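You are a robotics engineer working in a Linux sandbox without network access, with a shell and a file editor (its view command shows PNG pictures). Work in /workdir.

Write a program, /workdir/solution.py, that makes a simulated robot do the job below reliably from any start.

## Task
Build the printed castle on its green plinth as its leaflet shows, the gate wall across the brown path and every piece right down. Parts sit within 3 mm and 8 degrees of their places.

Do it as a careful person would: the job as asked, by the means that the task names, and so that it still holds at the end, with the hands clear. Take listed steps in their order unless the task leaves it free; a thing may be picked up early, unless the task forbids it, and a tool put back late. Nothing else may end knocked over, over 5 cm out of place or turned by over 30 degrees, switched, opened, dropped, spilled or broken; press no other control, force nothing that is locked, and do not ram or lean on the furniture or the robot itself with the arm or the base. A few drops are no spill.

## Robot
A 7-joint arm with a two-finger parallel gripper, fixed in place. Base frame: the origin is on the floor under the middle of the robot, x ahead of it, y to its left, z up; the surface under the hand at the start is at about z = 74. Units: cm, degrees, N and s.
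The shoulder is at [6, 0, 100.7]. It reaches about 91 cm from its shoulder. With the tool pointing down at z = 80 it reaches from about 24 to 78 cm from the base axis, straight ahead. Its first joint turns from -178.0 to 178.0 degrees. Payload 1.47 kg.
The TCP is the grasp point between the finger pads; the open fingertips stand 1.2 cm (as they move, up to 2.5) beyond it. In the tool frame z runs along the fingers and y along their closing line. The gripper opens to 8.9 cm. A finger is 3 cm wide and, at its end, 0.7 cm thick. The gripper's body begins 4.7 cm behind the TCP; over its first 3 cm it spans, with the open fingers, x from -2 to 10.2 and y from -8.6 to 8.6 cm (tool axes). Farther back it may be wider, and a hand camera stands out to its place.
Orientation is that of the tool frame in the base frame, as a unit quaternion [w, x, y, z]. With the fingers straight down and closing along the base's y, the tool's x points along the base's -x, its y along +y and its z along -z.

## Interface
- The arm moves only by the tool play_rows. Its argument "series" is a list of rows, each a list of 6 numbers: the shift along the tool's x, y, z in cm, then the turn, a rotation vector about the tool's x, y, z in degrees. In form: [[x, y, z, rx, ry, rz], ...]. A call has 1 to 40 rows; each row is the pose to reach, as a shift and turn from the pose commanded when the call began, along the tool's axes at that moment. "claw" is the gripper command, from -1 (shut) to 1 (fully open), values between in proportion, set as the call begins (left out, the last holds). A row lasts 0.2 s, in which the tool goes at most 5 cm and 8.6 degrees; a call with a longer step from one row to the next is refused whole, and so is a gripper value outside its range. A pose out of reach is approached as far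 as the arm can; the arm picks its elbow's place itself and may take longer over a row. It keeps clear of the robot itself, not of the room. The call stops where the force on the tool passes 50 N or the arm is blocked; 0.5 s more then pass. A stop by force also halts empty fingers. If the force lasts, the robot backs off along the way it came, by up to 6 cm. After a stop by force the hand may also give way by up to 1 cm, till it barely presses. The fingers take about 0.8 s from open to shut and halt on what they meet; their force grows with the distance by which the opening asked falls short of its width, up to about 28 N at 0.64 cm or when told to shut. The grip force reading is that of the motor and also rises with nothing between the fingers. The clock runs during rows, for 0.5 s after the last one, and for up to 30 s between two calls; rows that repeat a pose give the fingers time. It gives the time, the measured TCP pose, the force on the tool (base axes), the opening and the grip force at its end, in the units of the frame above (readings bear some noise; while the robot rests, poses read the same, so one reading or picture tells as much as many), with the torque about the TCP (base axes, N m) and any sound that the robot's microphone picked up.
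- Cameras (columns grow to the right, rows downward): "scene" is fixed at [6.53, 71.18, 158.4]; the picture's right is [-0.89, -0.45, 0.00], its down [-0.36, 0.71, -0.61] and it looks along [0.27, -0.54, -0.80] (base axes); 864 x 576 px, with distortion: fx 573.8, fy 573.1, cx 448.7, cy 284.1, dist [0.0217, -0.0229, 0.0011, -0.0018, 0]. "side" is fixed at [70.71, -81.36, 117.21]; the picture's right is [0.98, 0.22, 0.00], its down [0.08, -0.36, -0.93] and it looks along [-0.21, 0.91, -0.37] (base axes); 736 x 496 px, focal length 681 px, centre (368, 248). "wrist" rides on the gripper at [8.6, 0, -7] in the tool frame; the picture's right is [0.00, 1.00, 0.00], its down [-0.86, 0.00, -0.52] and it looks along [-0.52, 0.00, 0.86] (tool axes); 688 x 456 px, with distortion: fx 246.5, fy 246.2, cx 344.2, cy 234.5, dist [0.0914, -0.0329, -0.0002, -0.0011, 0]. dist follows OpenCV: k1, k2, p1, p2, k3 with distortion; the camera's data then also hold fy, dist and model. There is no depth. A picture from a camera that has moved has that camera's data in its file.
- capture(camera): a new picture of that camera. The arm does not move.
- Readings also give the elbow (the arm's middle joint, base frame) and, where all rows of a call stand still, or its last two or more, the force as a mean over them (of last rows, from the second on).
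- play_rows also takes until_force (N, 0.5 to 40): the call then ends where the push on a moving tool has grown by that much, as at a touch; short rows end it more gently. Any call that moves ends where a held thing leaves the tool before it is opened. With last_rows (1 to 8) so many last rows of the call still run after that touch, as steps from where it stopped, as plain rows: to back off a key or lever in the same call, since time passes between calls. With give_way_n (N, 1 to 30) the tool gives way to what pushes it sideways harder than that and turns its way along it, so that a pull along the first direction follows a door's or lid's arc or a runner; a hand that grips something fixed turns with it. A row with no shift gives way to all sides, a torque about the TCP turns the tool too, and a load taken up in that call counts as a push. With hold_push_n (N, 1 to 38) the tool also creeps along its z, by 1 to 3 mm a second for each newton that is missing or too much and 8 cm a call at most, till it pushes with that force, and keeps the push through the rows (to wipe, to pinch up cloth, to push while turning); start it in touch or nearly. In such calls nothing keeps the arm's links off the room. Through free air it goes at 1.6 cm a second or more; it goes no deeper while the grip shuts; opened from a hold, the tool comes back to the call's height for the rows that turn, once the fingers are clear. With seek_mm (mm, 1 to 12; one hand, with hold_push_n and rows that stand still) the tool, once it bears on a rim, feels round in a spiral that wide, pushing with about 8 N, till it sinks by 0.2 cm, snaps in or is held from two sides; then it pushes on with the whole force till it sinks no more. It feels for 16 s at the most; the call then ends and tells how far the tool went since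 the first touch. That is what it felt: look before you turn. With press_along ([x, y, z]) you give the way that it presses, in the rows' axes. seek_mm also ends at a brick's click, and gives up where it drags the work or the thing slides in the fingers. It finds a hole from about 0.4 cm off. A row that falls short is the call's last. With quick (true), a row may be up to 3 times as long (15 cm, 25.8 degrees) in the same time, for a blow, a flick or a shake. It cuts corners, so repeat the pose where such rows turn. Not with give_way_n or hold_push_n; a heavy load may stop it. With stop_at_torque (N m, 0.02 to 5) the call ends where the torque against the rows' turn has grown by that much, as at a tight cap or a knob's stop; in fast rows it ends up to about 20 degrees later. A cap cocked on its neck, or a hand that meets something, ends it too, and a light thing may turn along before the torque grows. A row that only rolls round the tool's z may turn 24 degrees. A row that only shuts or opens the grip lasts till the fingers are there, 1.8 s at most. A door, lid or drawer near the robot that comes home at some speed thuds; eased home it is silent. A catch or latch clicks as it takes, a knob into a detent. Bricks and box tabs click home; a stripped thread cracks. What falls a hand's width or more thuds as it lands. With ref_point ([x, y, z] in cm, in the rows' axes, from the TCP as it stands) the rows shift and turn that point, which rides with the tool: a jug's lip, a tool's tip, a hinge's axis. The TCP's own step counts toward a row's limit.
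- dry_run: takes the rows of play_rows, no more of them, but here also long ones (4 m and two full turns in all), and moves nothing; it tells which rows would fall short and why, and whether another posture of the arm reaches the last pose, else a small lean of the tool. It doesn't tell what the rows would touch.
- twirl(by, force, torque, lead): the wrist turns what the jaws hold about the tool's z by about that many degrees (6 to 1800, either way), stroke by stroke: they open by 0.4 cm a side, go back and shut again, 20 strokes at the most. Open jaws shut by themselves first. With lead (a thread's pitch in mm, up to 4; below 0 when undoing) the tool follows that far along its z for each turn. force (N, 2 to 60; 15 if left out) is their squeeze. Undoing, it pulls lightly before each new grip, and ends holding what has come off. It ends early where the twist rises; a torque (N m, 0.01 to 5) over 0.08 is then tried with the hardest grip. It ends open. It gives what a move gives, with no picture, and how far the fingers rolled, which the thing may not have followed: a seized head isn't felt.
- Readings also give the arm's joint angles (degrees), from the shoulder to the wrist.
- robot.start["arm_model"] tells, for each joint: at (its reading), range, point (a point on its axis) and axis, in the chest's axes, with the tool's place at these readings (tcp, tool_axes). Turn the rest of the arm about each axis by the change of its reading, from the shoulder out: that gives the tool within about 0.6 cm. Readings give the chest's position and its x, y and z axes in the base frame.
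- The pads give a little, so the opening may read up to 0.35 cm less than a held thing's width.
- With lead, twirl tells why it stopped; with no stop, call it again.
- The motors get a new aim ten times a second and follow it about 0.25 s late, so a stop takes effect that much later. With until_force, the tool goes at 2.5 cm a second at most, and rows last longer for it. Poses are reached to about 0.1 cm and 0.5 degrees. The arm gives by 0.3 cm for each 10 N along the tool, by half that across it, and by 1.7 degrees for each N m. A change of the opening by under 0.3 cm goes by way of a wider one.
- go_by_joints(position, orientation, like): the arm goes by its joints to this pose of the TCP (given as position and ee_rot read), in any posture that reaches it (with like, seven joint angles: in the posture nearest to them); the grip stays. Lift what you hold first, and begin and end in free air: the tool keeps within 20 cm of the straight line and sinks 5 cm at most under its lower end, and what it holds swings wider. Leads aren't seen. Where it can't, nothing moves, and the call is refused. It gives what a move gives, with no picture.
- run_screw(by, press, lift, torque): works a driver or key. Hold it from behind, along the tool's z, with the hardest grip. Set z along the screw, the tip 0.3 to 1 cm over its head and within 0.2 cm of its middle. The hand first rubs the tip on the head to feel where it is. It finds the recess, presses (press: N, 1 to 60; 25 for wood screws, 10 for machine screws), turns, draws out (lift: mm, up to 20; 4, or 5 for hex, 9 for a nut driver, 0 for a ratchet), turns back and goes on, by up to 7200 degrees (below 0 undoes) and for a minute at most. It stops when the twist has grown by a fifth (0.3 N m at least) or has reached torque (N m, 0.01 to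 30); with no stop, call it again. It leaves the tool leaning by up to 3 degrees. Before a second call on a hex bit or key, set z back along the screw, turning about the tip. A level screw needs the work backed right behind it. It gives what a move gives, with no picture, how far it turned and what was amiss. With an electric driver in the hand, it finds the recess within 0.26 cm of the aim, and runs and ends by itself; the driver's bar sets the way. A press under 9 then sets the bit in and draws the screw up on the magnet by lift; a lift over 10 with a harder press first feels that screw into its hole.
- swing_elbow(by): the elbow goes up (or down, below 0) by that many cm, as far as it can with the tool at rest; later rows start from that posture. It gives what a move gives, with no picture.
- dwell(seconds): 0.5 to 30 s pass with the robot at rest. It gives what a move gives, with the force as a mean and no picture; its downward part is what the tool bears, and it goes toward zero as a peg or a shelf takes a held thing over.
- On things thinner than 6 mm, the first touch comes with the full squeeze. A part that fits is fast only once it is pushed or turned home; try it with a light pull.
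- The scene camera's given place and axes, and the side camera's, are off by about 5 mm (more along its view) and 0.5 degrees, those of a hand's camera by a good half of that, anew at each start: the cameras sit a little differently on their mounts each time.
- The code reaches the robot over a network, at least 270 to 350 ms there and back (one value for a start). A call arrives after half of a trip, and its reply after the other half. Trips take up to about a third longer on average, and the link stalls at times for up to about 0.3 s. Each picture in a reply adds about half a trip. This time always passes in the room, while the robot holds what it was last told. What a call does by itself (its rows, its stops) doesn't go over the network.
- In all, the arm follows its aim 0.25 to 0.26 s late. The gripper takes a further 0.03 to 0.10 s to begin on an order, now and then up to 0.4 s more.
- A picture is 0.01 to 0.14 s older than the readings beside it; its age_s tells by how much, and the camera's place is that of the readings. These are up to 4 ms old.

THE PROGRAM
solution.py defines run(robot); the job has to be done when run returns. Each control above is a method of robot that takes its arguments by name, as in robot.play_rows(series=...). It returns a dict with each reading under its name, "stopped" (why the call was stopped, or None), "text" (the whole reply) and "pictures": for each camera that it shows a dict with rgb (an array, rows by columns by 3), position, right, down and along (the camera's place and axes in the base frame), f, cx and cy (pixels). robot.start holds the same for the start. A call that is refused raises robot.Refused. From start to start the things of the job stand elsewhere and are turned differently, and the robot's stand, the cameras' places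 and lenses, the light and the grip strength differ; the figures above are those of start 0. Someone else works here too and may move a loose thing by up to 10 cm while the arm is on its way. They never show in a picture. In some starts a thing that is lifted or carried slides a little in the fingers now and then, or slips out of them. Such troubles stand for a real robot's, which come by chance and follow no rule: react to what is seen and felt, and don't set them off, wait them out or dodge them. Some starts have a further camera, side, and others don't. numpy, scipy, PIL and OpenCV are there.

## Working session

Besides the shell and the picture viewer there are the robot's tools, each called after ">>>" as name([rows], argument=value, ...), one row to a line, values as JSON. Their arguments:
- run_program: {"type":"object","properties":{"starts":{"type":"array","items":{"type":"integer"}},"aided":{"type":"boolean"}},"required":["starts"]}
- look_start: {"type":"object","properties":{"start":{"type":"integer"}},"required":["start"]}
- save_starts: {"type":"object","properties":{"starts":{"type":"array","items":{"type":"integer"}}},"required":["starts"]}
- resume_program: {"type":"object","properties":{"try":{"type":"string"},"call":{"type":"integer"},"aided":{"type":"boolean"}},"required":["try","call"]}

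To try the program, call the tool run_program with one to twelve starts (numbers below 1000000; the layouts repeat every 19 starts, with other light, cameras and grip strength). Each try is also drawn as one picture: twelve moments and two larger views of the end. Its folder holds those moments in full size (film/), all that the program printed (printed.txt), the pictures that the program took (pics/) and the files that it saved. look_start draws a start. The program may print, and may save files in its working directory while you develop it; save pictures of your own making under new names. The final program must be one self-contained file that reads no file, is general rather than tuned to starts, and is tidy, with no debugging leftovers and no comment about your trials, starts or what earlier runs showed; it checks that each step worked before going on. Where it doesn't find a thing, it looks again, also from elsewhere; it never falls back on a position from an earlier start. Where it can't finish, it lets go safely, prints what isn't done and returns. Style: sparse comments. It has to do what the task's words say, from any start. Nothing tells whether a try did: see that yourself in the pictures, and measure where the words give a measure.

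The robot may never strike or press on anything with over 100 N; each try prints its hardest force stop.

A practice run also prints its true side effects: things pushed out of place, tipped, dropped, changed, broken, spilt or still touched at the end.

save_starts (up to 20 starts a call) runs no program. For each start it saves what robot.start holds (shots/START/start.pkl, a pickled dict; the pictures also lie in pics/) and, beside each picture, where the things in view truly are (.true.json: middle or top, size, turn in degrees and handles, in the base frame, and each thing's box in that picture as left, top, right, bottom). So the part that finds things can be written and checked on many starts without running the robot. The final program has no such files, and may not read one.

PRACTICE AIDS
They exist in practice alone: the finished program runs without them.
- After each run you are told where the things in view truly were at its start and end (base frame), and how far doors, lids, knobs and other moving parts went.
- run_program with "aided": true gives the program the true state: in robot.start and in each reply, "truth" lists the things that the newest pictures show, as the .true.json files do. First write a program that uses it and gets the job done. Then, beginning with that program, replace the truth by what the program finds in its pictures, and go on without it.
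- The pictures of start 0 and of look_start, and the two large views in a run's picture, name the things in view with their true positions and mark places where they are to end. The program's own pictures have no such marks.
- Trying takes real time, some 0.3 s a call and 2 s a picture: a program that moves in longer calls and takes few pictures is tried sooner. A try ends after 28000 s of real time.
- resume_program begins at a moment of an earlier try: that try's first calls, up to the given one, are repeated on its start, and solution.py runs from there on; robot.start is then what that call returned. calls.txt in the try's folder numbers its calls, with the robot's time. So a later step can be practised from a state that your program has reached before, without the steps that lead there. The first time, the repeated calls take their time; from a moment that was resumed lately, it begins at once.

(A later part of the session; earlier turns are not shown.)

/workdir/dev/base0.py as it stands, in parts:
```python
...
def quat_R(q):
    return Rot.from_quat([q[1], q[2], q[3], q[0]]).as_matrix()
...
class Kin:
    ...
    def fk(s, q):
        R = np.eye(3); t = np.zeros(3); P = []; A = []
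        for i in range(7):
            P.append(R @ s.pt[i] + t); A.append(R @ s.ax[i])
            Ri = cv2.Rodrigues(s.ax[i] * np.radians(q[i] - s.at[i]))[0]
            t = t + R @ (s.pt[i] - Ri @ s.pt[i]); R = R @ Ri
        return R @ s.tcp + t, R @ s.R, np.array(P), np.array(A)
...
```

```bash
cd /workdir; cat > dev/view.py <<'EOF'
import cv2, sys, numpy as np
# usage: view.py out cols scale file[:x0,y0,x1,y1] ...
out, cols, sc = sys.argv[1], int(sys.argv[2]), float(sys.argv[3])
ims=[]
for a in sys.argv[4:]:
    f,*c=a.split(':'); im=cv2.imread(f)
    if c:
        x0,y0,x1,y1=map(int,c[0].split(',')); im=im[y0:y1,x0:x1]
    ims.append(cv2.resize(im,None,fx=sc,fy=sc,interpolation=cv2.INTER_CUBIC if sc>=1 else cv2.INTER_AREA))
H=max(i.shape[0] for i in ims); W=max(i.shape[1] for i in ims)
ims=[cv2.copyMakeBorder(i,0,H-i.shape[0],0,W-i.shape[1],cv2.BORDER_CONSTANT) for i in ims]
while len(ims)%cols: ims.append(np.zeros_like(ims[0]))
cv2.imwrite(out,np.vstack([np.hstack(ims[i:i+cols]) for i in range(0,len(ims),cols)]))
EOF
d=runs/004_start0/pics; python3 dev/view.py v/a.jpg 1 2.6 $d/003_wrist.png:60,0,640,380; python3 dev/view.py v/b.jpg 3 1 $d/0{12,17,22,27,32,37,42,47,52,57,62,67}_wrist.png
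```

```text
(no output)
```

View /workdir/v/a.jpg

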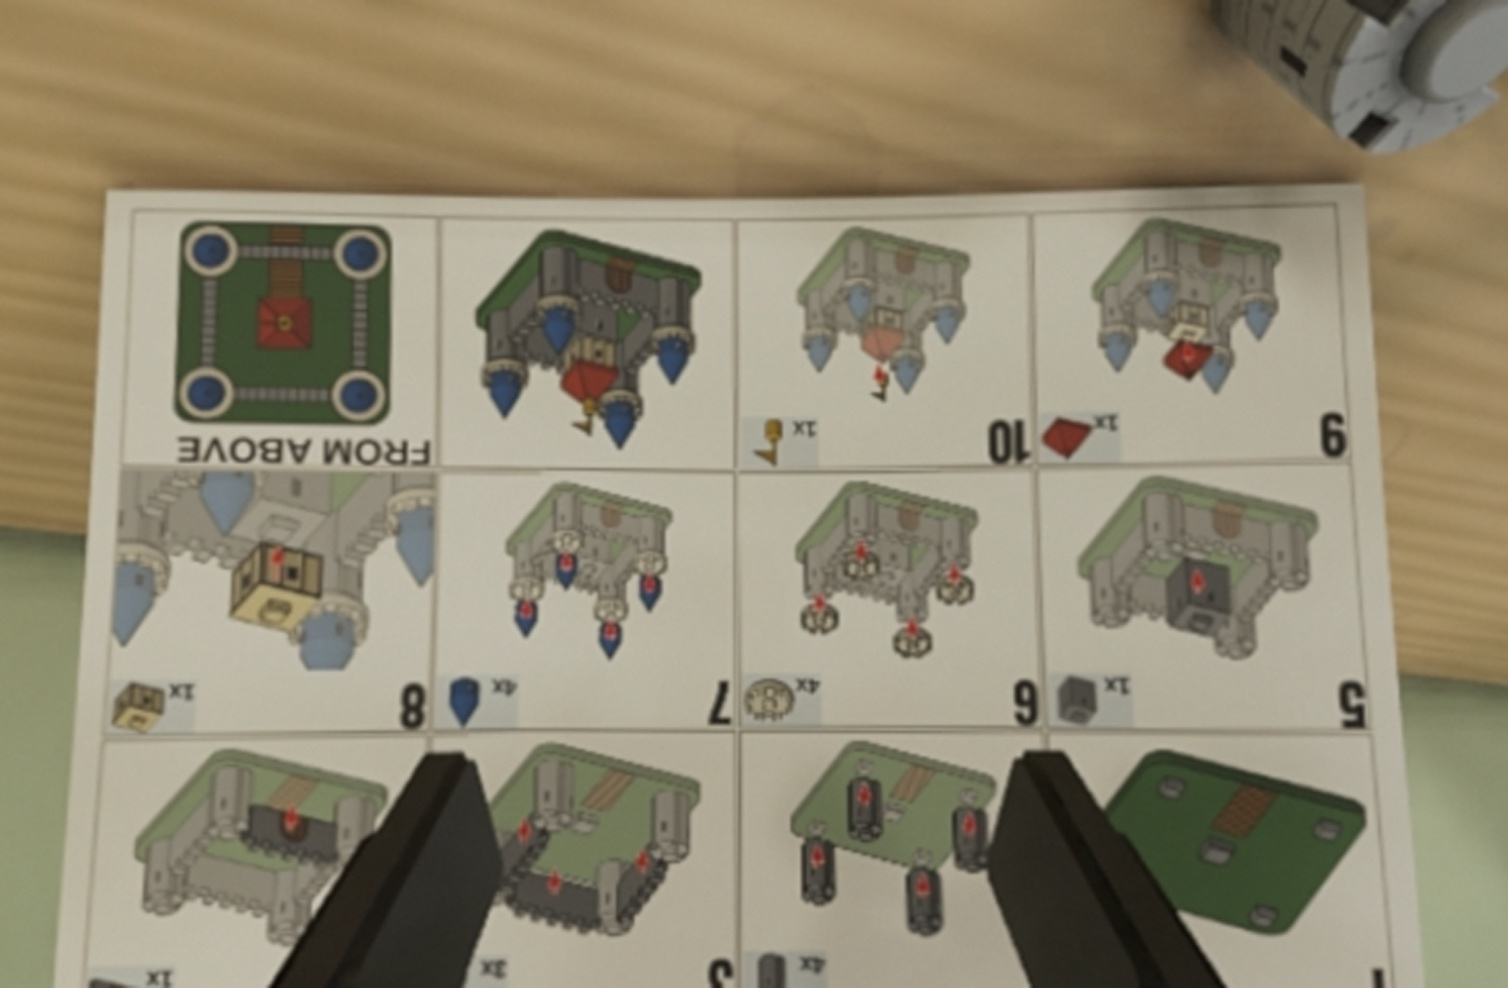

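View /workdir/v/b.jpg

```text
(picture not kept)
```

```bash
cd /workdir; python3 - <<'EOF'
exec(open('dev/base0.py').read())
np.set_printoptions(suppress=True,linewidth=200)
L=pickle.load(open('runs/004_start0/log.pkl','rb'))
s=pickle.load(open('shots/0/start.pkl','rb'))
k=Kin(s)
for o in L:
    c=o['pictures']['wrist']; st=o['state']; p,R=o['cmd']
    Rc=np.c_[c['right'],c['down'],c['along']]
    Rm=quat_R(st['ee_rot']); pm=np.array(st['position'])
    pf,Rf,_,_=k.fk(st['joint angles'])
    f=lambda p,R: np.round(np.r_[R.T@(c['position']-p), Rot.from_matrix(R.T@Rc@Rot.from_euler('z',-90,degrees=True).as_matrix()).as_rotvec(degrees=True)],2)
    print('cmd',f(p,R),'meas',f(pm,Rm),'fk',f(pf,Rf))
print(o['taken'], c.keys())
EOF
d=runs/004_start0/pics; python3 dev/view.py v/a.jpg 4 3.3 $d/017_wrist.png:270,90,420,240 $d/032_wrist.png:90,190,240,340 $d/027_wrist.png:150,60,300,210 $d/032_wrist.png:0,70,150,220  $d/052_wrist.png:200,160,350,310 $d/052_wrist.png:310,180,460,330 $d/062_wrist.png:270,170,420,320 $d/067_wrist.png:280,170,430,320 $d/032_wrist.png:410,10,560,160 $d/042_wrist.png:220,110,370,260 $d/047_wrist.png:0,110,150,260 $d/067_wrist.png:0,250,150,400
```

```text
cmd [  8.67   0.05  -7.03   0.08 -31.09   0.14] meas [  8.68   0.01  -7.01   0.1  -31.07   0.09] fk [  8.73  -0.    -6.93  -0.02 -31.03   0.06]
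cmd [  8.69   0.02  -6.97   0.07 -31.08   0.17] meas [  8.67  -0.03  -7.05   0.07 -31.18  -0.05] fk [  8.74  -0.12  -7.01   0.06 -31.06  -0.03]
cmd [  8.5    0.04  -6.96  -0.   -31.01  -0.04] meas [  8.56   0.05  -7.01   0.08 -31.12   0.08] fk [  8.59   0.05  -7.05  -0.03 -31.03   0.06]
cmd [  8.6   -0.11  -7.     0.04 -31.09  -0.03] meas [  8.59  -0.08  -7.01  -0.07 -31.05  -0.03] fk [  8.56  -0.05  -6.97  -0.   -31.16   0.03]
cmd [  8.63   0.04  -6.88   0.09 -31.13  -0.06] meas [  8.64   0.03  -6.99   0.01 -31.09   0.04] fk [  8.71   0.02  -7.02   0.13 -31.15   0.05]
cmd [  8.51  -0.02  -6.9    0.04 -31.11   0.07] meas [  8.61   0.04  -6.97   0.05 -31.11   0.1 ] fk [  8.61   0.01  -6.97   0.03 -31.06  -0.01]
cmd [  8.65   0.04  -6.88   0.13 -31.25  -0.1 ] meas [  8.56   0.03  -6.98  -0.02 -31.09   0.08] fk [  8.54   0.02  -6.94  -0.   -31.12   0.04]
cmd [  8.69   0.04  -7.02   0.09 -31.15  -0.09] meas [  8.7   -0.04  -6.97   0.02 -31.2    0.07] fk [  8.7   -0.07  -6.96   0.05 -31.23   0.05]
cmd [  8.55   0.09  -6.85   0.24 -31.04   0.09] meas [  8.57   0.01  -6.97  -0.09 -31.17   0.1 ] fk [  8.57   0.02  -6.99  -0.09 -31.09   0.01]
cmd [  8.66  -0.05  -7.02   0.09 -31.14  -0.06] meas [  8.73  -0.04  -6.93  -0.01 -31.18  -0.  ] fk [  8.73  -0.05  -6.9    0.09 -31.16   0.01]
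cmd [  8.68  -0.09  -6.96   0.03 -31.25   0.14] meas [  8.67  -0.05  -6.98   0.09 -31.18   0.01] fk [  8.62  -0.05  -7.01   0.06 -31.16  -0.13]
cmd [  8.71   0.01  -6.94  -0.04 -31.28   0.2 ] meas [  8.61  -0.06  -7.01  -0.07 -31.14   0.07] fk [  8.56  -0.06  -7.02  -0.03 -31.2   -0.01]
cmd [  8.64  -0.07  -6.94  -0.07 -31.03  -0.16] meas [  8.6   -0.05  -6.96  -0.01 -31.07  -0.04] fk [  8.59  -0.05  -6.95   0.03 -31.14   0.07]
cmd [  8.66  -0.07  -6.96  -0.04 -30.98  -0.21] meas [  8.68  -0.01  -6.98   0.   -31.14  -0.05] fk [  8.66  -0.03  -6.96   0.05 -31.13   0.  ]
 dict_keys(['position', 'right', 'down', 'along', 'f', 'cx', 'cy', 'fy', 'dist', 'model', 'age_s', 'rgb'])
```

View /workdir/v/a.jpg

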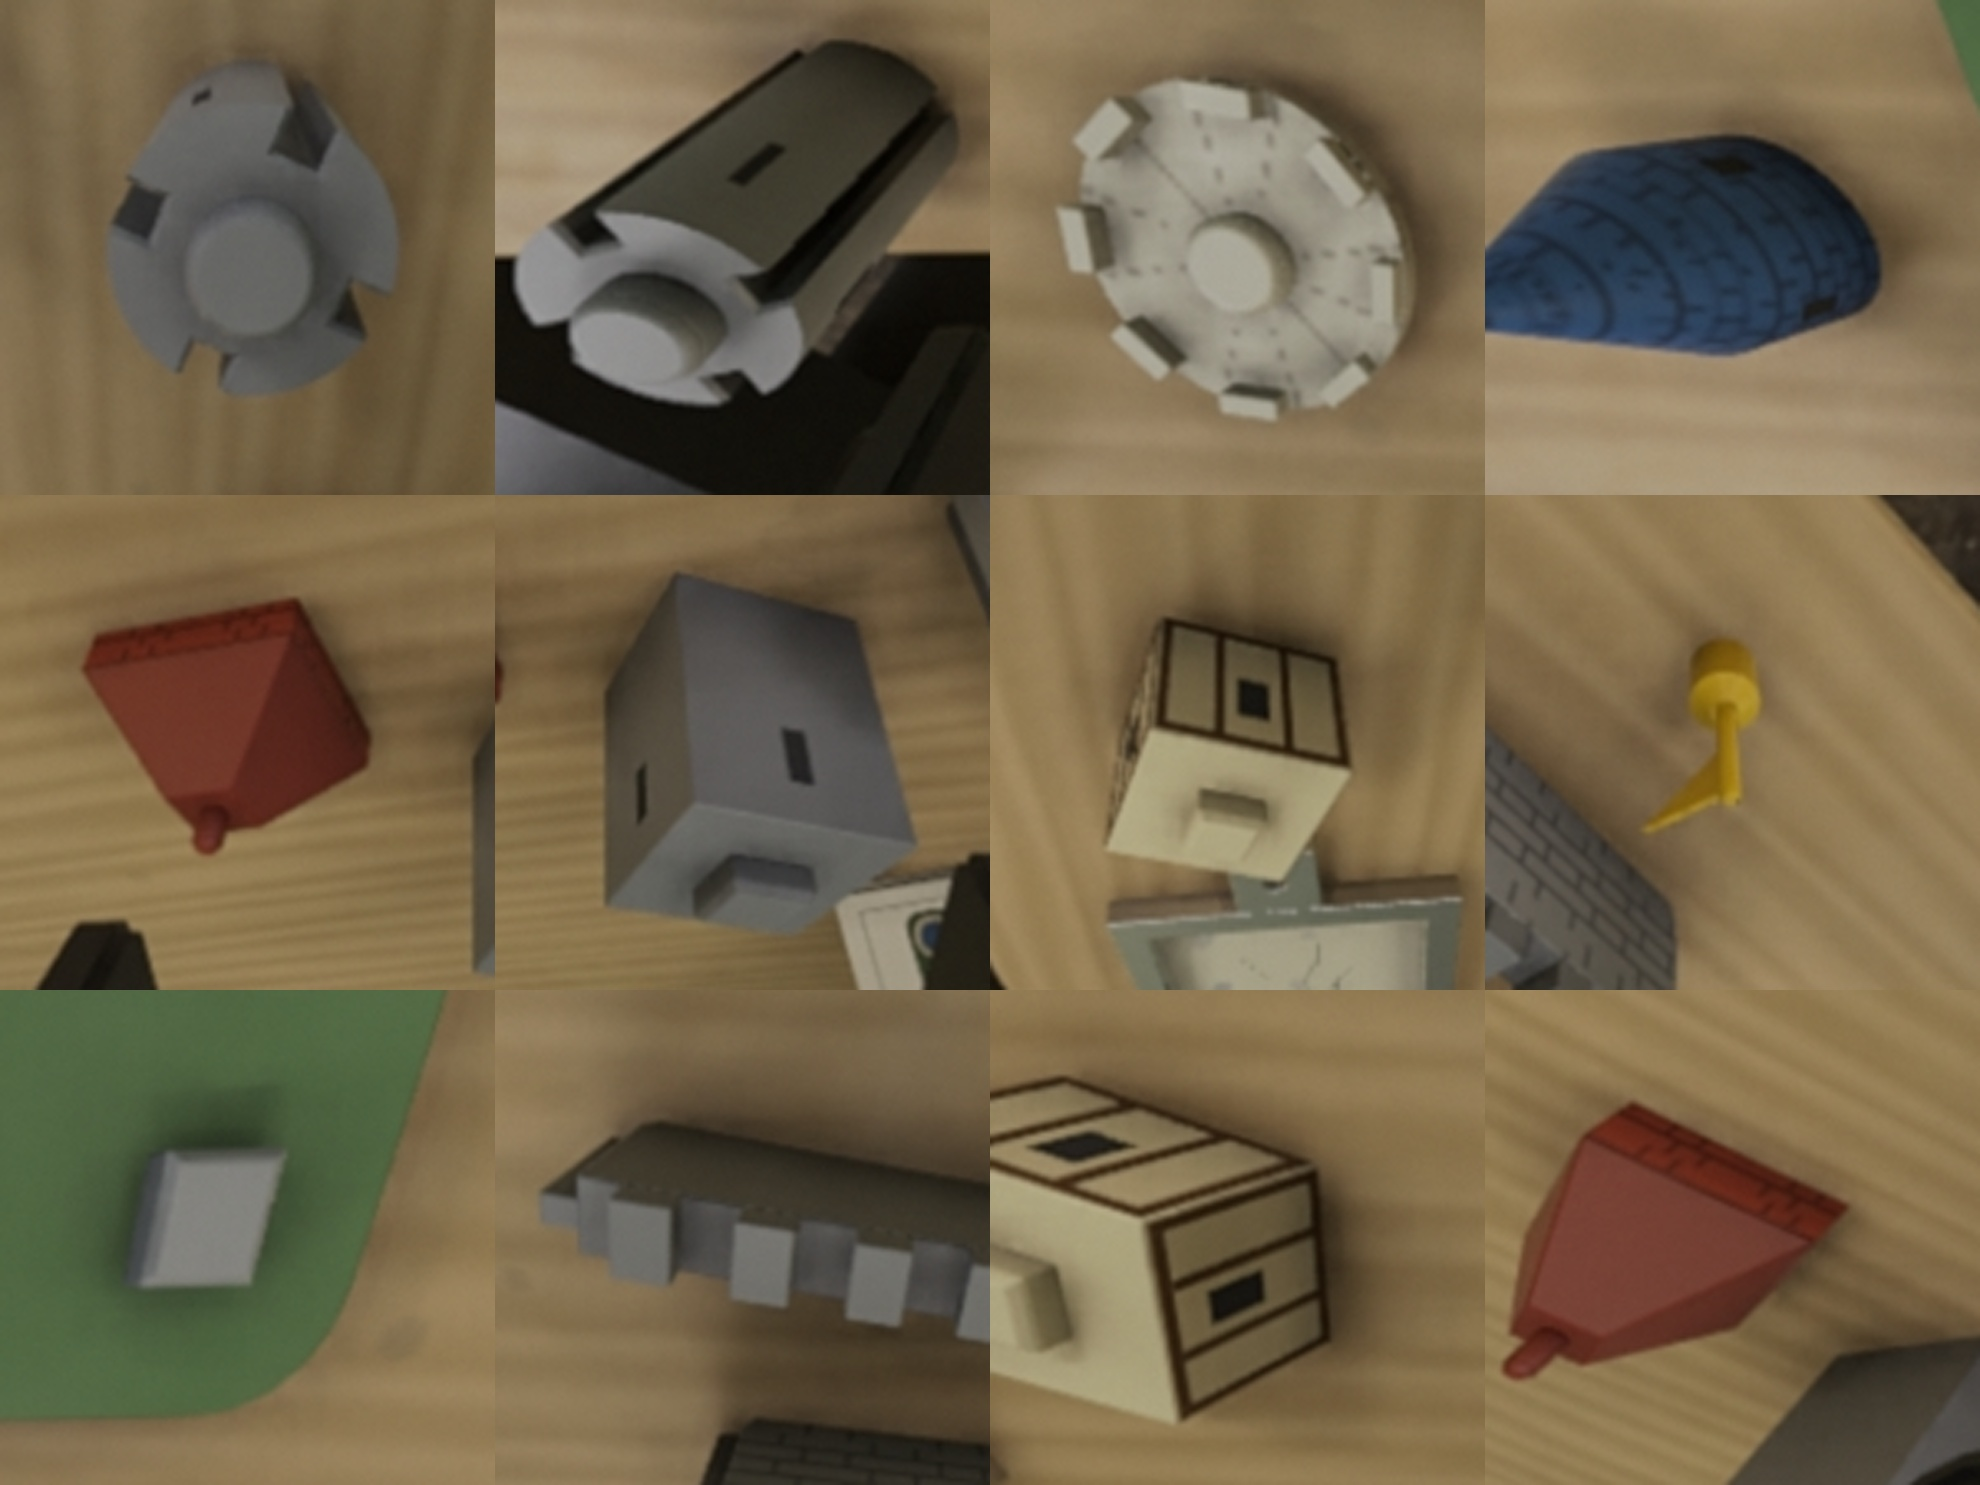

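```bash
cd /workdir; cat > dev/geo.py <<'EOF'
import numpy as np, cv2, pickle, time, json
from scipy.spatial.transform import Rotation as Rot
np.set_printoptions(suppress=True,linewidth=200)
def rotvec(w): return cv2.Rodrigues(np.asarray(w,float))[0]
def Rz(a): return rotvec([0,0,np.radians(a)])

def circle(r, n=32):
    a = np.arange(n) * 2 * np.pi / n
    return np.c_[r * np.cos(a), r * np.sin(a)]
def rect(a, b=None, x=0, y=0):
    b = a if b is None else b
    return np.array([[a, -b], [a, b], [-a, b], [-a, -b]]) + [x, y]
def four(q):
    return np.vstack([q @ Rz(90 * k)[:2, :2].T for k in range(4)])
def arc(r, a0, a1, n):
    a = np.linspace(a0, a1, n)
    return np.c_[r * np.cos(a), r * np.sin(a)]

class Shape:
    def __init__(s, lofts):
        E=[];T=[]
        for li,loft in enumerate(lofts):
            rings=[np.c_[p,np.full(len(p),z)] if p.shape[1]==2 else p for p,z in loft]
            N=[]
            for a,b in zip(rings,rings[1:]):
                a2,b2=np.roll(a,-1,0),np.roll(b,-1,0)
                n=np.cross(b2-a,b-a2); N.append(n/np.linalg.norm(n,axis=1)[:,None])
                T+= [np.stack([a,a2,b2],1),np.stack([a,b2,b],1)]
                E.append(np.stack([a,b,np.roll(N[-1],1,0),N[-1]],1))
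            up=rings[-1].mean(0)-rings[0].mean(0); up=np.tile(up/np.linalg.norm(up),(len(rings[0]),1))
            for r,n1,n2 in zip(rings,[-up]+N,N+[up]):
                E.append(np.stack([r,np.roll(r,-1,0),n1,n2],1))
            for r in (rings[0],rings[-1]):
                T.append(np.stack([r,np.roll(r,-1,0),np.tile(r.mean(0),(len(r),1))],1))
        s.E=np.vstack(E); s.T=np.vstack(T)
        s.sharp=(s.E[:,2]*s.E[:,3]).sum(1)<.85
    def hits(s,o,P,gap=.06):
        a=s.T[:,0]-o; b=s.T[:,1]-o; c=s.T[:,2]-o
        D=P-o
        n=[np.cross(a,b),np.cross(b,c),np.cross(c,a)]
        vol=(n[0]*c).sum(1); sg=np.sign(vol)[:,None]
        u,v,w=[D@(m*sg).T for m in n]
        L=np.linalg.norm(D,axis=1)[:,None]
        return ((u>=0)&(v>=0)&(w>=0)&((u+v+w)*(1-gap/L)>np.abs(vol))).any(1)

def peg(prof,r,z,h,c): return [(prof(r),z),(prof(r),z+h-c),(prof(r-c),z+h)]
def plinth(a=10.6,cr=2.0,h=1.7,s=7.4,p=.9,pc=1.1,ph=.9,c=.15,pw=1.5,p0=2.5):
    o=four(arc(cr,0,np.pi/2,7)+a-cr)
    L=[[(o,0),(o,h)],peg(rect,pc,h,ph,c)]
    for x in (-s,s):
        for y in (-s,s): L.append(peg(lambda r:rect(r,r,x,y),p,h,ph,c))
    return L
def tower(r=2.2,g=.38,gb=1.5,h=6.9,p=1.,ph=.9,c=.15):
    a=np.arcsin(g/r)
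    o=four(np.vstack([[[gb,-g],[gb,g]],arc(r,a,np.pi/2-a,7)]))
    return [[(o,0),(o,h)],peg(circle,p,h,ph,c)]
def wall(a=5.3,t=.7,h=4.4,tl=5.85,tw=.3,th=4.4,mh=5.2,mw=.55,ms=2.1):
    L=[[(rect(a,t),0),(rect(a,t),h)]]
    for k in (-1,1): L.append([(rect((tl-a)/2,tw,k*(tl+a)/2),z) for z in (0,th)])
    for k in range(-2,3): L.append([(rect(mw,t,k*ms),z) for z in (h,mh)])
    return L
def batt(r=2.7,h=1.4,p=.7,ph=.9,c=.15,mr=2.45,mt=.2,mw=.5,mh=2.1,r0=2.7,h0=.6):
    L=[[(circle(r0),0),(circle(r),h0),(circle(r),h)],peg(circle,p,h,ph,c)]
    for k in range(8): L.append([(rect(mt,mw,mr)@Rz(45*k)[:2,:2].T,z) for z in (h,mh)])
    return L
def turret(r=1.8,h=2.0,top=6.,rt=.05): return [[(circle(r),0),(circle(r),h),(circle(rt),top)]]
def keep(a=2.6,h=6.5,p=1.,ph=.9,c=.15): return [[(rect(a),0),(rect(a),h)],peg(rect,p,h,ph,c)]
def storey(a=2.2,h=3.6,p=.9,ph=.9,c=.15): return [[(rect(a),0),(rect(a),h)],peg(rect,p,h,ph,c)]
def roof(a=2.6,h=.9,b=.6,h2=3.6,p=.3,ph=1.,c=.12): return [[(rect(a),0),(rect(a),h),(rect(b),h2)],peg(circle,p,h2,ph,c)]
def flag(r=.7,h=1.3,h2=1.7,p=.2,top=4.6,z0=3.2,z1=4.5,l=2.,zt=3.9,t=.07):
    tri=lambda y:np.array([[p,y,z0],[p,y,z1],[l,y,zt]])
    return [[(circle(r),0),(circle(r),h),(circle(p),h2),(circle(p),top)],[(tri(-t),0),(tri(t),0)]]

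class View:
    def __init__(s,c):
        s.R0=np.c_[c['right'],c['down'],c['along']]; u,_,vt=np.linalg.svd(s.R0); s.R0=u@vt
        s.t0=np.array(c['position'],float); s.R=s.R0; s.t=s.t0
        s.f=np.array([c['f'],c.get('fy',c['f'])]); s.c=np.array([c['cx'],c['cy']]); s.k=np.array(c.get('dist',[0]*5),float)
        s.rgb=c['rgb']; im=s.rgb.astype(np.float32)
        r,g,b=im[...,0],im[...,1],im[...,2]
        s.F=np.dstack([(r+g+b)/3,1.5*(r-g),1.0*((r+g)/2-b)])
        s.free=np.ones(r.shape,bool)
    def mount(s,m):
        s.R=s.R0@rotvec(m[3:6]); s.t=s.t0+s.R0@m[:3]
    def proj(s,P):
        q=(P-s.t)@s.R; z=np.maximum(q[:,2],.1); x=q[:,0]/z; y=q[:,1]/z
        r2=np.minimum(x*x+y*y,3.2); k1,k2,p1,p2,k3=s.k
        g=1+r2*(k1+r2*(k2+r2*k3))
        return np.c_[x*g+2*p1*x*y+p2*(r2+2*x*x),y*g+p1*(r2+2*y*y)+2*p2*x*y]*s.f+s.c
    def ray(s,uv):
        K=np.array([[s.f[0],0,s.c[0]],[0,s.f[1],s.c[1]],[0,0,1]])
        x=cv2.undistortPointsIter(np.array(uv,float).reshape(-1,1,2),K,s.k,None,None,(3,50,1e-6))[:,0]
        return np.c_[x,np.ones(len(x))]@s.R.T
    def onz(s,uv,z):
        d=s.ray(uv); return s.t+d*((z-s.t[2])/d[:,2:])

def samples(sh,R,t,v,others=(),step=3.):
    o=R.T@(v.t-t); E=sh.E
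    f1=((o-E[:,0])*E[:,2]).sum(1)>0; f2=((o-E[:,0])*E[:,3]).sum(1)>0
    idx=np.nonzero((f1!=f2)|(f1&f2&sh.sharp))[0]
    a=v.proj(E[idx,0]@R.T+t); b=v.proj(E[idx,1]@R.T+t)
    ln=np.linalg.norm(a-b,axis=1); n=np.clip(np.round(ln/step),ln>.8,60).astype(int)
    e=np.repeat(idx,n); u=np.concatenate([(np.arange(k)+.5)/k for k in n if k]+[np.zeros(0)])
    P=E[e,0]+(E[e,1]-E[e,0])*u[:,None]; W=P@R.T+t
    uv=v.proj(W); H,Wd=v.free.shape
    ok=(uv[:,0]>4)&(uv[:,0]<Wd-5)&(uv[:,1]>4)&(uv[:,1]<H-5)&((W-v.t)@v.R[:,2]>3)
    ok[ok]=v.free[uv[ok,1].astype(int),uv[ok,0].astype(int)]
    ok[ok]=~sh.hits(o,P[ok])
    for s2,R2,t2 in others:
        if ok.any(): ok[ok]=~s2.hits(R2.T@(v.t-t2),(W[ok]-t2)@R2)
    e,u,W,uv=e[ok],u[ok],W[ok],uv[ok]
    d=v.proj(W+.01*(E[e,1]-E[e,0])@R.T)-uv; d/=np.linalg.norm(d,axis=1)[:,None]+1e-12
    return e,u,uv,np.c_[d[:,1],-d[:,0]]
def search(v,uv,n,rng):
    s=np.arange(-rng-1.5,rng+1.51,.5); tg=np.c_[-n[:,1],n[:,0]]
    prof=0
    for k in (-1,0,1):
        q=(uv[:,None]+s[None,:,None]*n[:,None]+k*tg[:,None]).astype(np.float32)
        prof=prof+cv2.remap(v.F,q[...,0],q[...,1],cv2.INTER_CUBIC,borderMode=cv2.BORDER_REPLICATE)/3
    g=np.linalg.norm(prof[:,2:]-prof[:,:-2],axis=2)/(prof[:,:,0].mean(1)[:,None]+30); s=s[1:-1]
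    pk=(g[:,1:-1]>=g[:,2:])&(g[:,1:-1]>g[:,:-2])
    sc=pk*np.minimum(g[:,1:-1],.12)*np.exp(-.5*(s[1:-1]/(.6*rng))**2)
    i=sc.argmax(1)+1; r=np.arange(len(i))
    a,b,c=g[r,i-1],g[r,i],g[r,i+1]
    off=s[i]+.25*(a-c)/np.minimum(a-2*b+c,-1e-6)
    w=np.clip((b-.015)/.05,0,1)*(sc.max(1)>0)
    return np.clip(off,-rng-1,rng+1),w
EOF
cat > dev/dims.py <<'EOF'
exec(open('/workdir/dev/geo.py').read())
import inspect,sys
def defaults(f): return {k:p.default for k,p in inspect.signature(f).parameters.items()}
FN=dict(plinth=plinth,tower=tower,wall=wall,batt=batt,turret=turret,keep=keep,storey=storey,roof=roof,flag=flag)
def fingers(v):
    m=np.zeros(v.free.shape,np.uint8)
    for s in (1,-1):
        P=np.array([[222,283],[243,283],[260,330],[236,400],[225,456],[60,456],[100,400],[165,370]]); 
        if s<0: P[:,0]=686-P[:,0]
        cv2.fillPoly(m,[P],1)
    v.free=cv2.dilate(m,np.ones((9,9),np.uint8))==0
def bundle(views,objs,D,m,zt,free,rngs,percam=None,skip=(),mfree=True):
    for rng in rngs:
        for i,v in enumerate(views):
            v.mount(m+(percam[i] if percam is not None else 0))
        SH={k:Shape(FN[k](**D[k])) for k in set(o[0] for o in objs)}
        pose=lambda o:(Rz(o[3]),np.array([o[1],o[2],zt[0]]))
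        keys=[('m',i) for i in range(6)]+[('z',0)]+[('o',j,i) for j in range(len(objs)) for i in (1,2,3)]+[('d',k,n) for k in SH for n in free.get(k,[])]
        if percam is not None: keys+=[('c',j,i) for j in range(len(views)) for i in range(6)]
        ix={k:i for i,k in enumerate(keys)}
        dS={(k,n):Shape(FN[k](**{**D[k],n:D[k][n]+1e-3})) for k in SH for n in free.get(k,[])}
        H=np.zeros((len(keys),)*2); g=np.zeros(len(keys)); res=[]
        for vi,v in enumerate(views):
            for j,o in enumerate(objs):
                R,t=pose(o); dist=np.linalg.norm(t-v.t)
                if dist>36 or (vi,j) in skip: continue
                oth=[(SH[p[0]],*pose(p)) for p in objs if p is not o and np.hypot(p[1]-o[1],p[2]-o[2])<22]
                e,u,uv,n=samples(SH[o[0]],R,t,v,oth)
                if len(e)<10: continue
                off,w=search(v,uv,n,rng)
                w=w*np.clip(1-(off/(rng*.9))**2,0,1)**2
                pts=lambda sh:sh.E[e,0]+(sh.E[e,1]-sh.E[e,0])*u[:,None]
                P=pts(SH[o[0]]); W=P@R.T+t
                G=np.stack([((v.proj(W+1e-4*a)-uv)*n).sum(1)/1e-4 for a in np.eye(3)],1)
                J=np.zeros((len(e),len(keys)))
                Jc=np.c_[-G@v.R0,-np.cross(W-v.t,G)@v.R]
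                J[:,:6]=Jc
                if percam is not None: J[:,ix[('c',vi,0)]:ix[('c',vi,0)]+6]=Jc
                J[:,6]=G[:,2]; J[:,ix[('o',j,1)]]=G[:,0]; J[:,ix[('o',j,2)]]=G[:,1]; J[:,ix[('o',j,3)]]=np.cross(W-t,G)[:,2]*np.pi/180
                for nme in free.get(o[0],[]): J[:,ix[('d',o[0],nme)]]=((pts(dS[o[0],nme])-P)@R.T*G).sum(1)/1e-3
                H+=J.T@(J*w[:,None]); g+=J.T@(w*off); res.append((vi,j,off,w))
        for k,i in ix.items():
            if k[0]=='m' and not mfree: H[i,i]+=1e14
            if k[0]=='c': sg=.04 if k[2]<3 else .001; H[i,i]+=1/sg**2; g[i]-=percam[k[1]][k[2]]/sg**2
            H[i,i]+=.01 if k[0]=='o' and k[2]==3 else 5
        x=np.linalg.solve(H,g)
        for k,i in ix.items():
            if k[0]=='m': m[k[1]]+=x[i]
            elif k[0]=='z': zt[0]+=x[i]
            elif k[0]=='o': objs[k[1]][k[2]]+=x[i]
            elif k[0]=='c': percam[k[1]][k[2]]+=x[i]
            else: D[k[1]][k[2]]+=x[i]
        o_=np.concatenate([r[2] for r in res]); w_=np.concatenate([r[3] for r in res])
        print(rng,'rms',np.sqrt((w_*o_**2).sum()/w_.sum()).round(3),'inl',w_.mean().round(2),m[:3].round(3),np.degrees(m[3:]).round(2),np.round(zt,3))
    return res
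def draw(v,objs,D,zt,sc=3):
    im=cv2.resize(v.rgb[...,::-1],None,fx=sc,fy=sc,interpolation=cv2.INTER_CUBIC)
    SH={k:Shape(FN[k](**D[k])) for k in set(o[0] for o in objs)}
    for o in objs:
        e,u,uv,n=samples(SH[o[0]],Rz(o[3]),np.array([o[1],o[2],zt[0]]),v,step=2)
        for p in uv: cv2.circle(im,tuple(np.round(((p+.5)*sc-.5)*16).astype(int)),12,(255,0,255),-1,cv2.LINE_AA,4)
    return im
EOF
cat > /tmp/t.py <<'EOF'
exec(open('/workdir/dev/dims.py').read())
L=pickle.load(open('runs/004_start0/log.pkl','rb'))
views=[View(o['pictures']['wrist']) for o in L[2:]]
for v in views: fingers(v)
D={k:defaults(f) for k,f in FN.items()}
objs=[['plinth',52.7,18.7,-45],['tower',57.8,33.9,-142],['tower',39.7,48.3,-69],['tower',48.6,41,-91],['wall',64.4,-8.7,127],['wall',68.6,-2.7,124],['wall',74.9,12,79]]
m=np.zeros(6); zt=[74.]
bundle(views,objs,D,m,zt,{},[6,6,5,4,3])
fr={'plinth':['cr','h','s','p','pc','ph'],'tower':['r','g','gb','h','p','ph'],'wall':['a','t','h','tl','tw','th','mh','mw','ms']}
bundle(views,objs,D,m,zt,fr,[4,4,3,3,3,2,2,2,2])
print(objs); 
for k in fr: print(k,{a:round(float(b),3) for a,b in D[k].items()})
pickle.dump((objs,D,m,zt),open('/tmp/f1.pkl','wb'))
for i in range(len(views)): cv2.imwrite(f'/tmp/d{i}.png',draw(views[i],objs,D,zt))
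v=views[8]
print('roof',v.onz([[228,199],[289,189],[310,230]],74),'keep',v.onz([[366,204],[418,217],[343,239]],74))
print('storey',views[10].onz([[323,208],[373,219]],74),'flag',views[11].onz([[352,223]],74.3),views[11].onz([[328,271]],77.9))
print('gate',views[5].onz([[188,192],[316,199]],74))
EOF
python3 /tmp/t.py; python3 dev/view.py v/a.jpg 2 1 /tmp/d0.png:500,250,1550,1000 /tmp/d1.png:700,280,1500,1000 /tmp/d6.png:600,380,1500,1000 /tmp/d9.png:1000,0,2064,600
```

```text
6 rms 1.846 inl 0.5 [-0.037 -0.022  0.098] [0.33 0.11 0.08] [73.867]
6 rms 1.73 inl 0.55 [-0.049 -0.145  0.251] [0.49 0.14 0.15] [73.657]
5 rms 1.389 inl 0.55 [-0.052 -0.308  0.403] [0.48 0.15 0.18] [73.445]
4 rms 1.114 inl 0.53 [-0.056 -0.438  0.513] [0.42 0.15 0.19] [73.289]
3 rms 0.857 inl 0.47 [-0.056 -0.522  0.579] [0.36 0.14 0.2 ] [73.193]
4 rms 1.073 inl 0.55 [-0.053 -0.6    0.657] [0.33 0.12 0.2 ] [73.087]
4 rms 1.029 inl 0.59 [-0.05  -0.67   0.725] [0.32 0.09 0.19] [72.988]
3 rms 0.779 inl 0.56 [-0.046 -0.699  0.76 ] [0.33 0.07 0.19] [72.936]
3 rms 0.732 inl 0.59 [-0.042 -0.726  0.791] [0.34 0.04 0.19] [72.891]
3 rms 0.695 inl 0.61 [-0.037 -0.754  0.82 ] [0.35 0.01 0.19] [72.847]
2 rms 0.509 inl 0.55 [-0.036 -0.768  0.832] [ 0.36 -0.01  0.19] [72.823]
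2 rms 0.494 inl 0.56 [-0.037 -0.784  0.846] [ 0.35 -0.02  0.18] [72.801]
2 rms 0.488 inl 0.57 [-0.039 -0.8    0.859] [ 0.35 -0.03  0.18] [72.781]
2 rms 0.488 inl 0.57 [-0.039 -0.819  0.872] [ 0.34 -0.03  0.17] [72.761]
[['plinth', np.float64(52.633676128120676), np.float64(18.642783572064708), np.float64(-45.021748559221926)], ['tower', np.float64(57.92564542755458), np.float64(33.950582957187585), np.float64(-137.61973504604737)], ['tower', np.float64(39.61833265991923), np.float64(48.248163790900776), np.float64(-68.21676479441753)], ['tower', np.float64(48.720190219812615), np.float64(40.95940212455112), np.float64(-84.34046320426107)], ['wall', np.float64(64.3751289954592), np.float64(-8.740466508199754), np.float64(126.7043906045664)], ['wall', np.float64(68.64830907724652), np.float64(-2.6610635635021436), np.float64(124.3836952737888)], ['wall', np.float64(74.9301288373108), np.float64(11.89164733874933), np.float64(79.00164603297578)]]
plinth {'a': 10.6, 'cr': 2.081, 'h': 1.616, 's': 7.501, 'p': 0.895, 'pc': 1.197, 'ph': 1.069, 'c': 0.15, 'pw': 1.5, 'p0': 2.5}
tower {'r': 2.173, 'g': 0.297, 'gb': 1.587, 'h': 7.069, 'p': 0.991, 'ph': 0.799, 'c': 0.15}
wall {'a': 5.229, 't': 0.687, 'h': 4.477, 'tl': 5.846, 'tw': 0.264, 'th': 4.462, 'mh': 5.237, 'mw': 0.497, 'ms': 2.025}
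roof [[83.56844629 -6.51952506 74.        ]
 [80.42705775 -3.0242191  74.        ]
 [83.8736306   0.08922634 74.        ]] keep [[78.92808826  2.56595042 74.        ]
 [78.08451765  7.01722092 74.        ]
 [83.57093126  3.17637491 74.        ]]
storey [[ 74.97065395 -21.16366133  74.        ]
 [ 78.59892914 -19.55950594  74.        ]] flag [[ 59.55123122 -13.10108526  74.3       ]] [[ 61.04880686 -11.79869132  77.9       ]]
gate [[46.89890696 -4.01414026 74.        ]
 [40.79160426  2.76026949 74.        ]]
```

View /workdir/v/a.jpg

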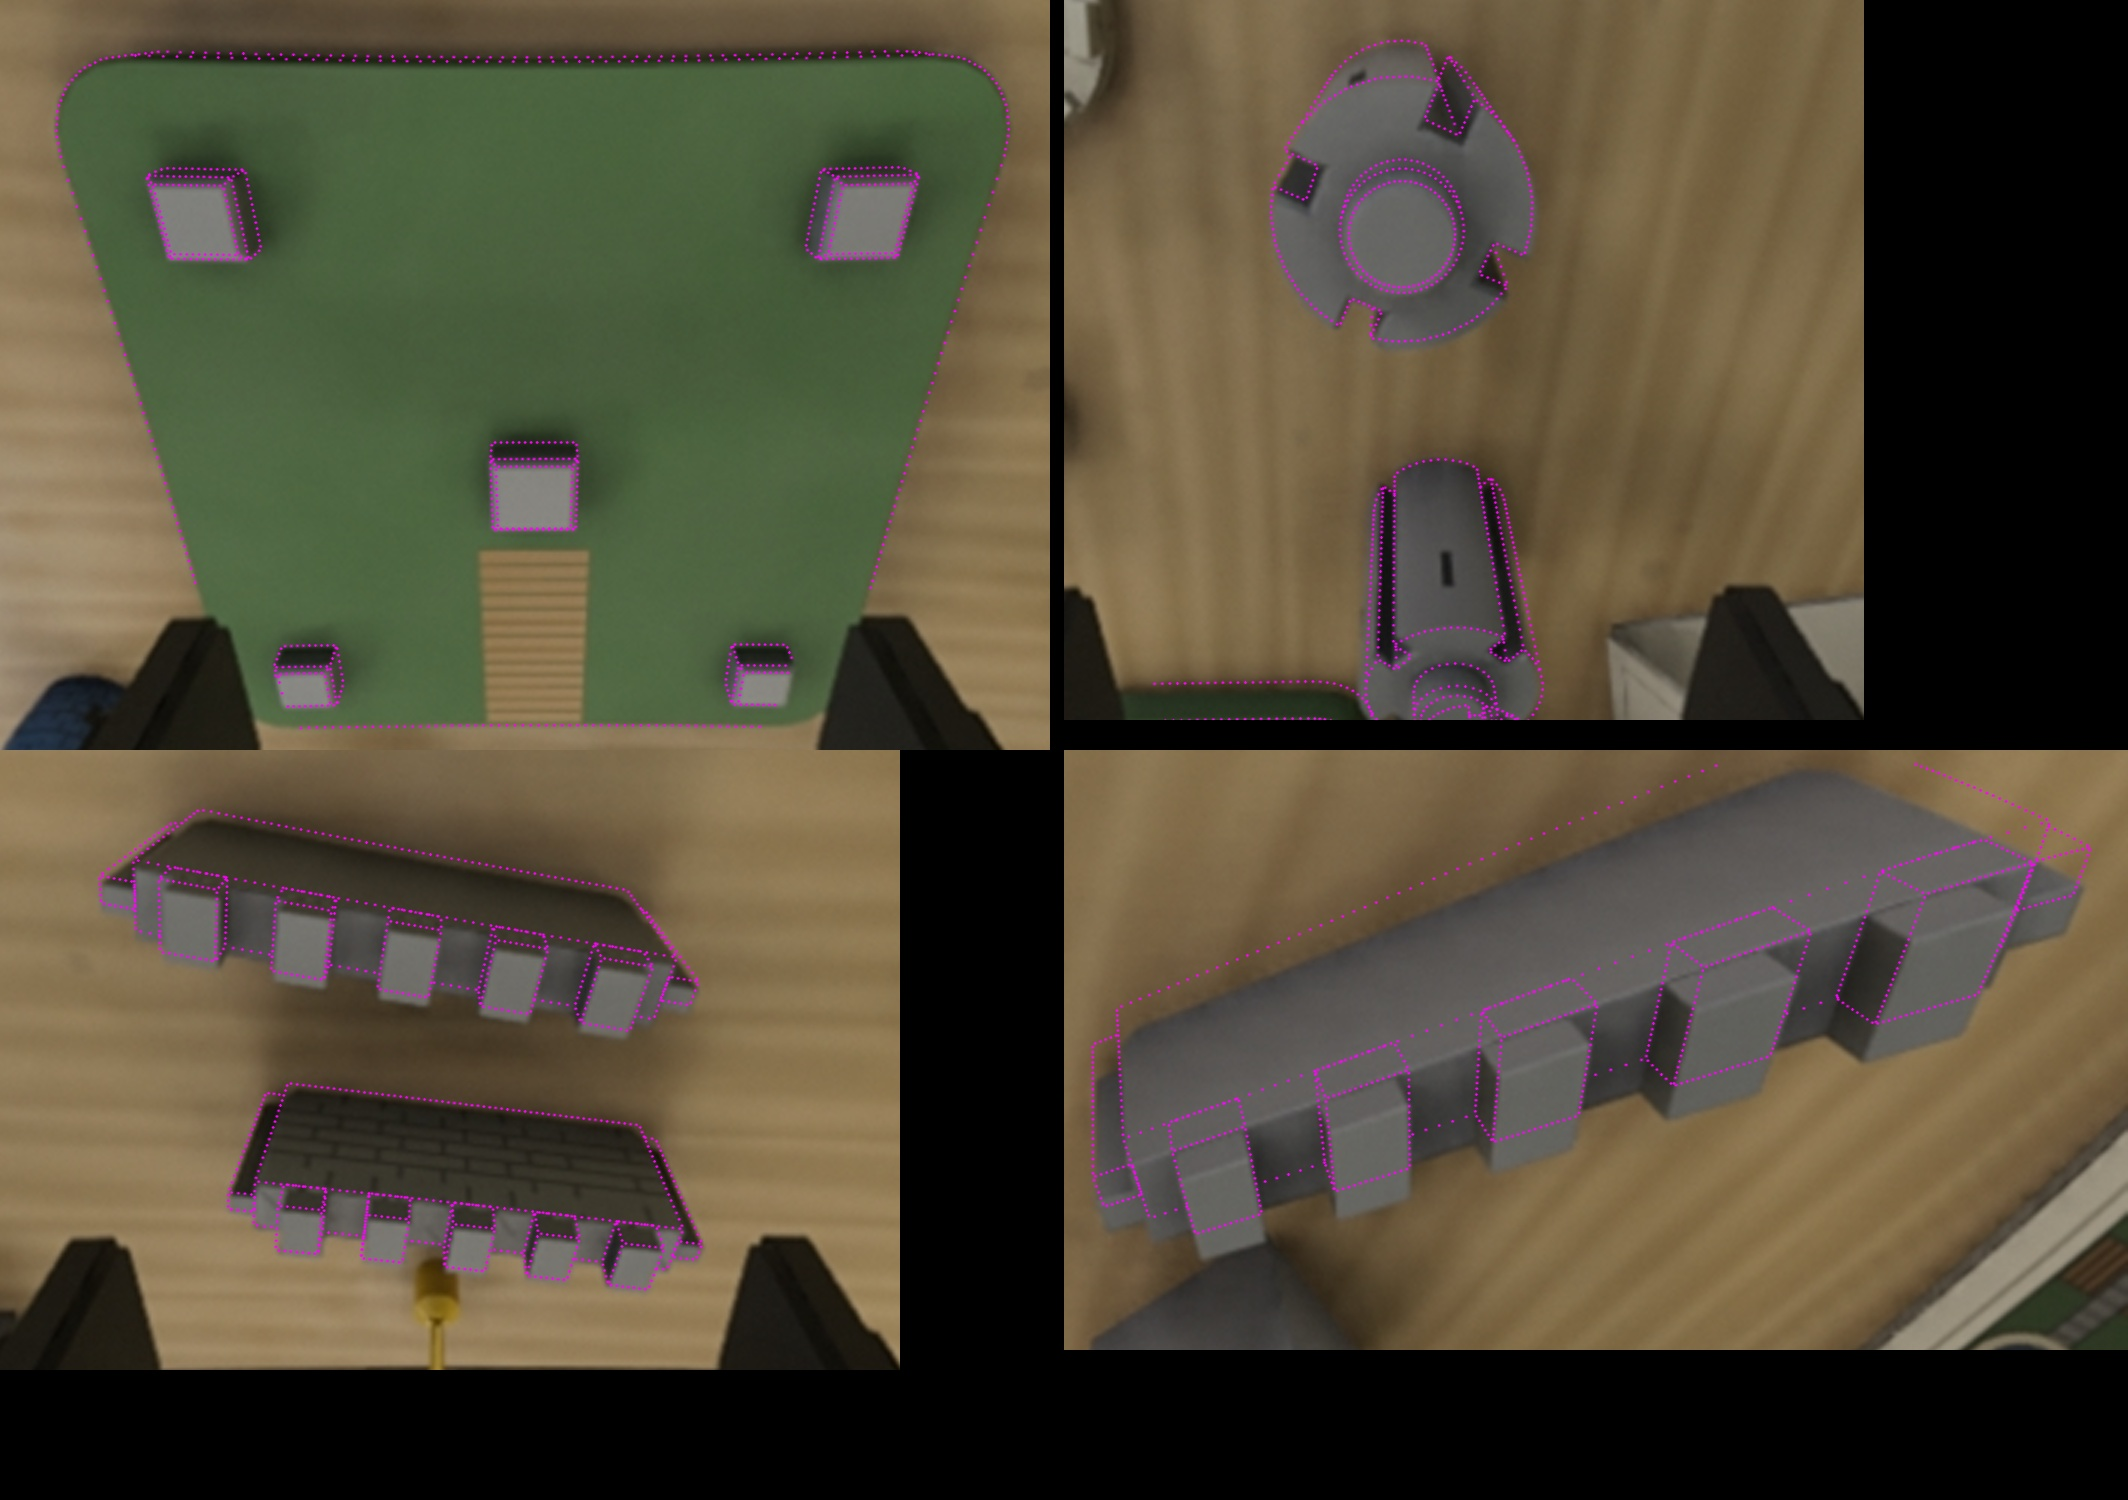

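```bash
cd /workdir; sed -i "s/            if k\[0\]=='m' and not mfree: H\[i,i\]+=1e14/            if k[0]=='z' or (k[0]=='m' and not mfree): H[i,i]+=1e14/" dev/dims.py; cat > /tmp/t.py <<'EOF'
exec(open('/workdir/dev/dims.py').read())
L=pickle.load(open('runs/004_start0/log.pkl','rb'))
views=[View(o['pictures']['wrist']) for o in L[2:]]
for v in views: fingers(v)
D={k:defaults(f) for k,f in FN.items()}
D['plinth'].update(h=1.6,s=7.5,pc=1.2,ph=1.); D['tower'].update(h=7.,ph=.8,g=.36); D['wall'].update(a=5.2,mw=.5,ms=2.)
objs=[['plinth',52.7,18.7,-45],['tower',57.8,33.9,-142],['tower',39.7,48.3,-69],['tower',48.6,41,-91],['wall',64.4,-8.7,127],['wall',68.6,-2.7,124],['wall',74.9,12,79]]
m=np.zeros(6); zt=[74.]
bundle(views,objs,D,m,zt,{},[6,6,5,4,3,3,3,2,2])
fr={'plinth':['cr','h','s','p','pc','ph'],'tower':['r','g','gb','h','p','ph'],'wall':['a','t','h','tl','tw','th','mh','mw','ms']}
pc=np.zeros((len(views),6))
bundle(views,objs,D,m,zt,fr,[3,3,2,2,2,2,1.5,1.5],pc)
print(np.c_[pc[:,:3],np.degrees(pc[:,3:])].round(2))
print([[o[0]]+list(np.round(o[1:],2)) for o in objs]); 
for k in fr: print(k,{a:round(float(b),3) for a,b in D[k].items()})
v=views[8]
print('roof',v.onz([[228,199],[289,189],[310,230]],74),'keep',v.onz([[366,204],[418,217],[343,239]],74), v.onz([[226,211],[288,197],[311,234]],74.8))
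print('storey',views[10].onz([[323,208],[373,219]],74),'flag',views[11].onz([[352,223]],74.3),views[11].onz([[328,271]],77.9))
print('gate',views[5].onz([[188,192],[316,199]],74))
pickle.dump((objs,D,m,zt,pc),open('/tmp/f1.pkl','wb'))
EOF
python3 /tmp/t.py
```

```text
6 rms 1.791 inl 0.51 [-0.029  0.031  0.017] [0.3  0.05 0.02] [74.]
6 rms 1.682 inl 0.57 [-0.03   0.028  0.026] [0.53 0.03 0.01] [74.]
5 rms 1.312 inl 0.59 [-0.03  -0.019  0.015] [0.54 0.02 0.  ] [74.]
4 rms 1.04 inl 0.58 [-0.032 -0.064  0.004] [ 0.49  0.01 -0.01] [74.]
3 rms 0.817 inl 0.54 [-0.035 -0.099 -0.006] [ 0.43  0.01 -0.  ] [74.]
3 rms 0.792 inl 0.55 [-0.037 -0.128 -0.017] [0.39 0.01 0.01] [74.]
3 rms 0.772 inl 0.57 [-0.041 -0.155 -0.03 ] [0.35 0.01 0.03] [74.]
2 rms 0.562 inl 0.48 [-0.042 -0.17  -0.036] [0.32 0.01 0.04] [74.]
2 rms 0.555 inl 0.49 [-0.044 -0.184 -0.043] [0.3  0.01 0.06] [74.]
3 rms 0.747 inl 0.6 [-0.045 -0.193 -0.079] [0.3  0.   0.05] [74.]
3 rms 0.673 inl 0.67 [-0.051 -0.196 -0.103] [0.31 0.01 0.05] [74.]
2 rms 0.472 inl 0.63 [-0.053 -0.204 -0.12 ] [0.29 0.01 0.04] [74.]
2 rms 0.437 inl 0.66 [-0.059 -0.206 -0.132] [0.29 0.02 0.04] [74.]
2 rms 0.419 inl 0.68 [-0.064 -0.207 -0.14 ] [0.29 0.03 0.03] [74.]
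2 rms 0.41 inl 0.69 [-0.068 -0.206 -0.148] [0.28 0.04 0.02] [74.]
1.5 rms 0.34 inl 0.64 [-0.069 -0.21  -0.149] [0.28 0.05 0.02] [74.]
1.5 rms 0.333 inl 0.64 [-0.068 -0.214 -0.15 ] [0.28 0.05 0.02] [74.]
[[-0.04  0.04  0.01 -0.04 -0.05 -0.04]
 [ 0.12 -0.01 -0.    0.04  0.08 -0.02]
 [-0.12  0.05  0.05  0.   -0.02 -0.03]
 [-0.02  0.08  0.02 -0.05 -0.03  0.05]
 [-0.    0.06 -0.04 -0.02  0.02 -0.01]
 [ 0.   -0.05 -0.03  0.01  0.    0.  ]
 [ 0.   -0.08 -0.03 -0.03 -0.03 -0.07]
 [-0.01 -0.02 -0.03  0.04 -0.   -0.01]
 [ 0.04 -0.05 -0.01  0.03  0.03 -0.02]
 [-0.02 -0.02  0.05  0.05 -0.01  0.16]
 [ 0.04  0.06  0.05 -0.03  0.02  0.01]
 [ 0.01 -0.07 -0.04  0.02  0.   -0.02]]
[['plinth', np.float64(52.56), np.float64(18.65), np.float64(-44.8)], ['tower', np.float64(57.93), np.float64(34.09), np.float64(-139.82)], ['tower', np.float64(39.67), np.float64(48.35), np.float64(-68.65)], ['tower', np.float64(48.68), np.float64(41.03), np.float64(-89.48)], ['wall', np.float64(64.37), np.float64(-8.78), np.float64(127.0)], ['wall', np.float64(68.56), np.float64(-2.71), np.float64(124.46)], ['wall', np.float64(74.81), np.float64(11.95), np.float64(79.26)]]
plinth {'a': 10.6, 'cr': 2.12, 'h': 1.613, 's': 7.498, 'p': 0.894, 'pc': 1.192, 'ph': 1.059, 'c': 0.15, 'pw': 1.5, 'p0': 2.5}
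tower {'r': 2.192, 'g': 0.338, 'gb': 1.506, 'h': 7.058, 'p': 1.004, 'ph': 0.792, 'c': 0.15}
wall {'a': 5.243, 't': 0.685, 'h': 4.445, 'tl': 5.863, 'tw': 0.275, 'th': 4.412, 'mh': 5.208, 'mw': 0.491, 'ms': 2.003}
roof [[84.39330588 -6.7808321  74.        ]
 [80.98492866 -3.02285516 74.        ]
 [84.69174236  0.34784667 74.        ]] keep [[79.34248301  2.99548884 74.        ]
 [78.413189    7.78533192 74.        ]
 [84.35033769  3.67400793 74.        ]] [[84.91844294 -6.61824457 74.8       ]
 [81.0561447  -2.96312627 74.8       ]
 [84.25110138  0.32434201 74.8       ]]
storey [[ 75.37838738 -21.79284077  74.        ]
 [ 79.29395911 -20.04717646  74.        ]] flag [[ 59.50820331 -12.56253929  74.3       ]] [[ 61.13923514 -10.92594105  77.9       ]]
gate [[47.76336996 -4.2435422  74.        ]
 [41.21684943  2.97452399 74.        ]]
```

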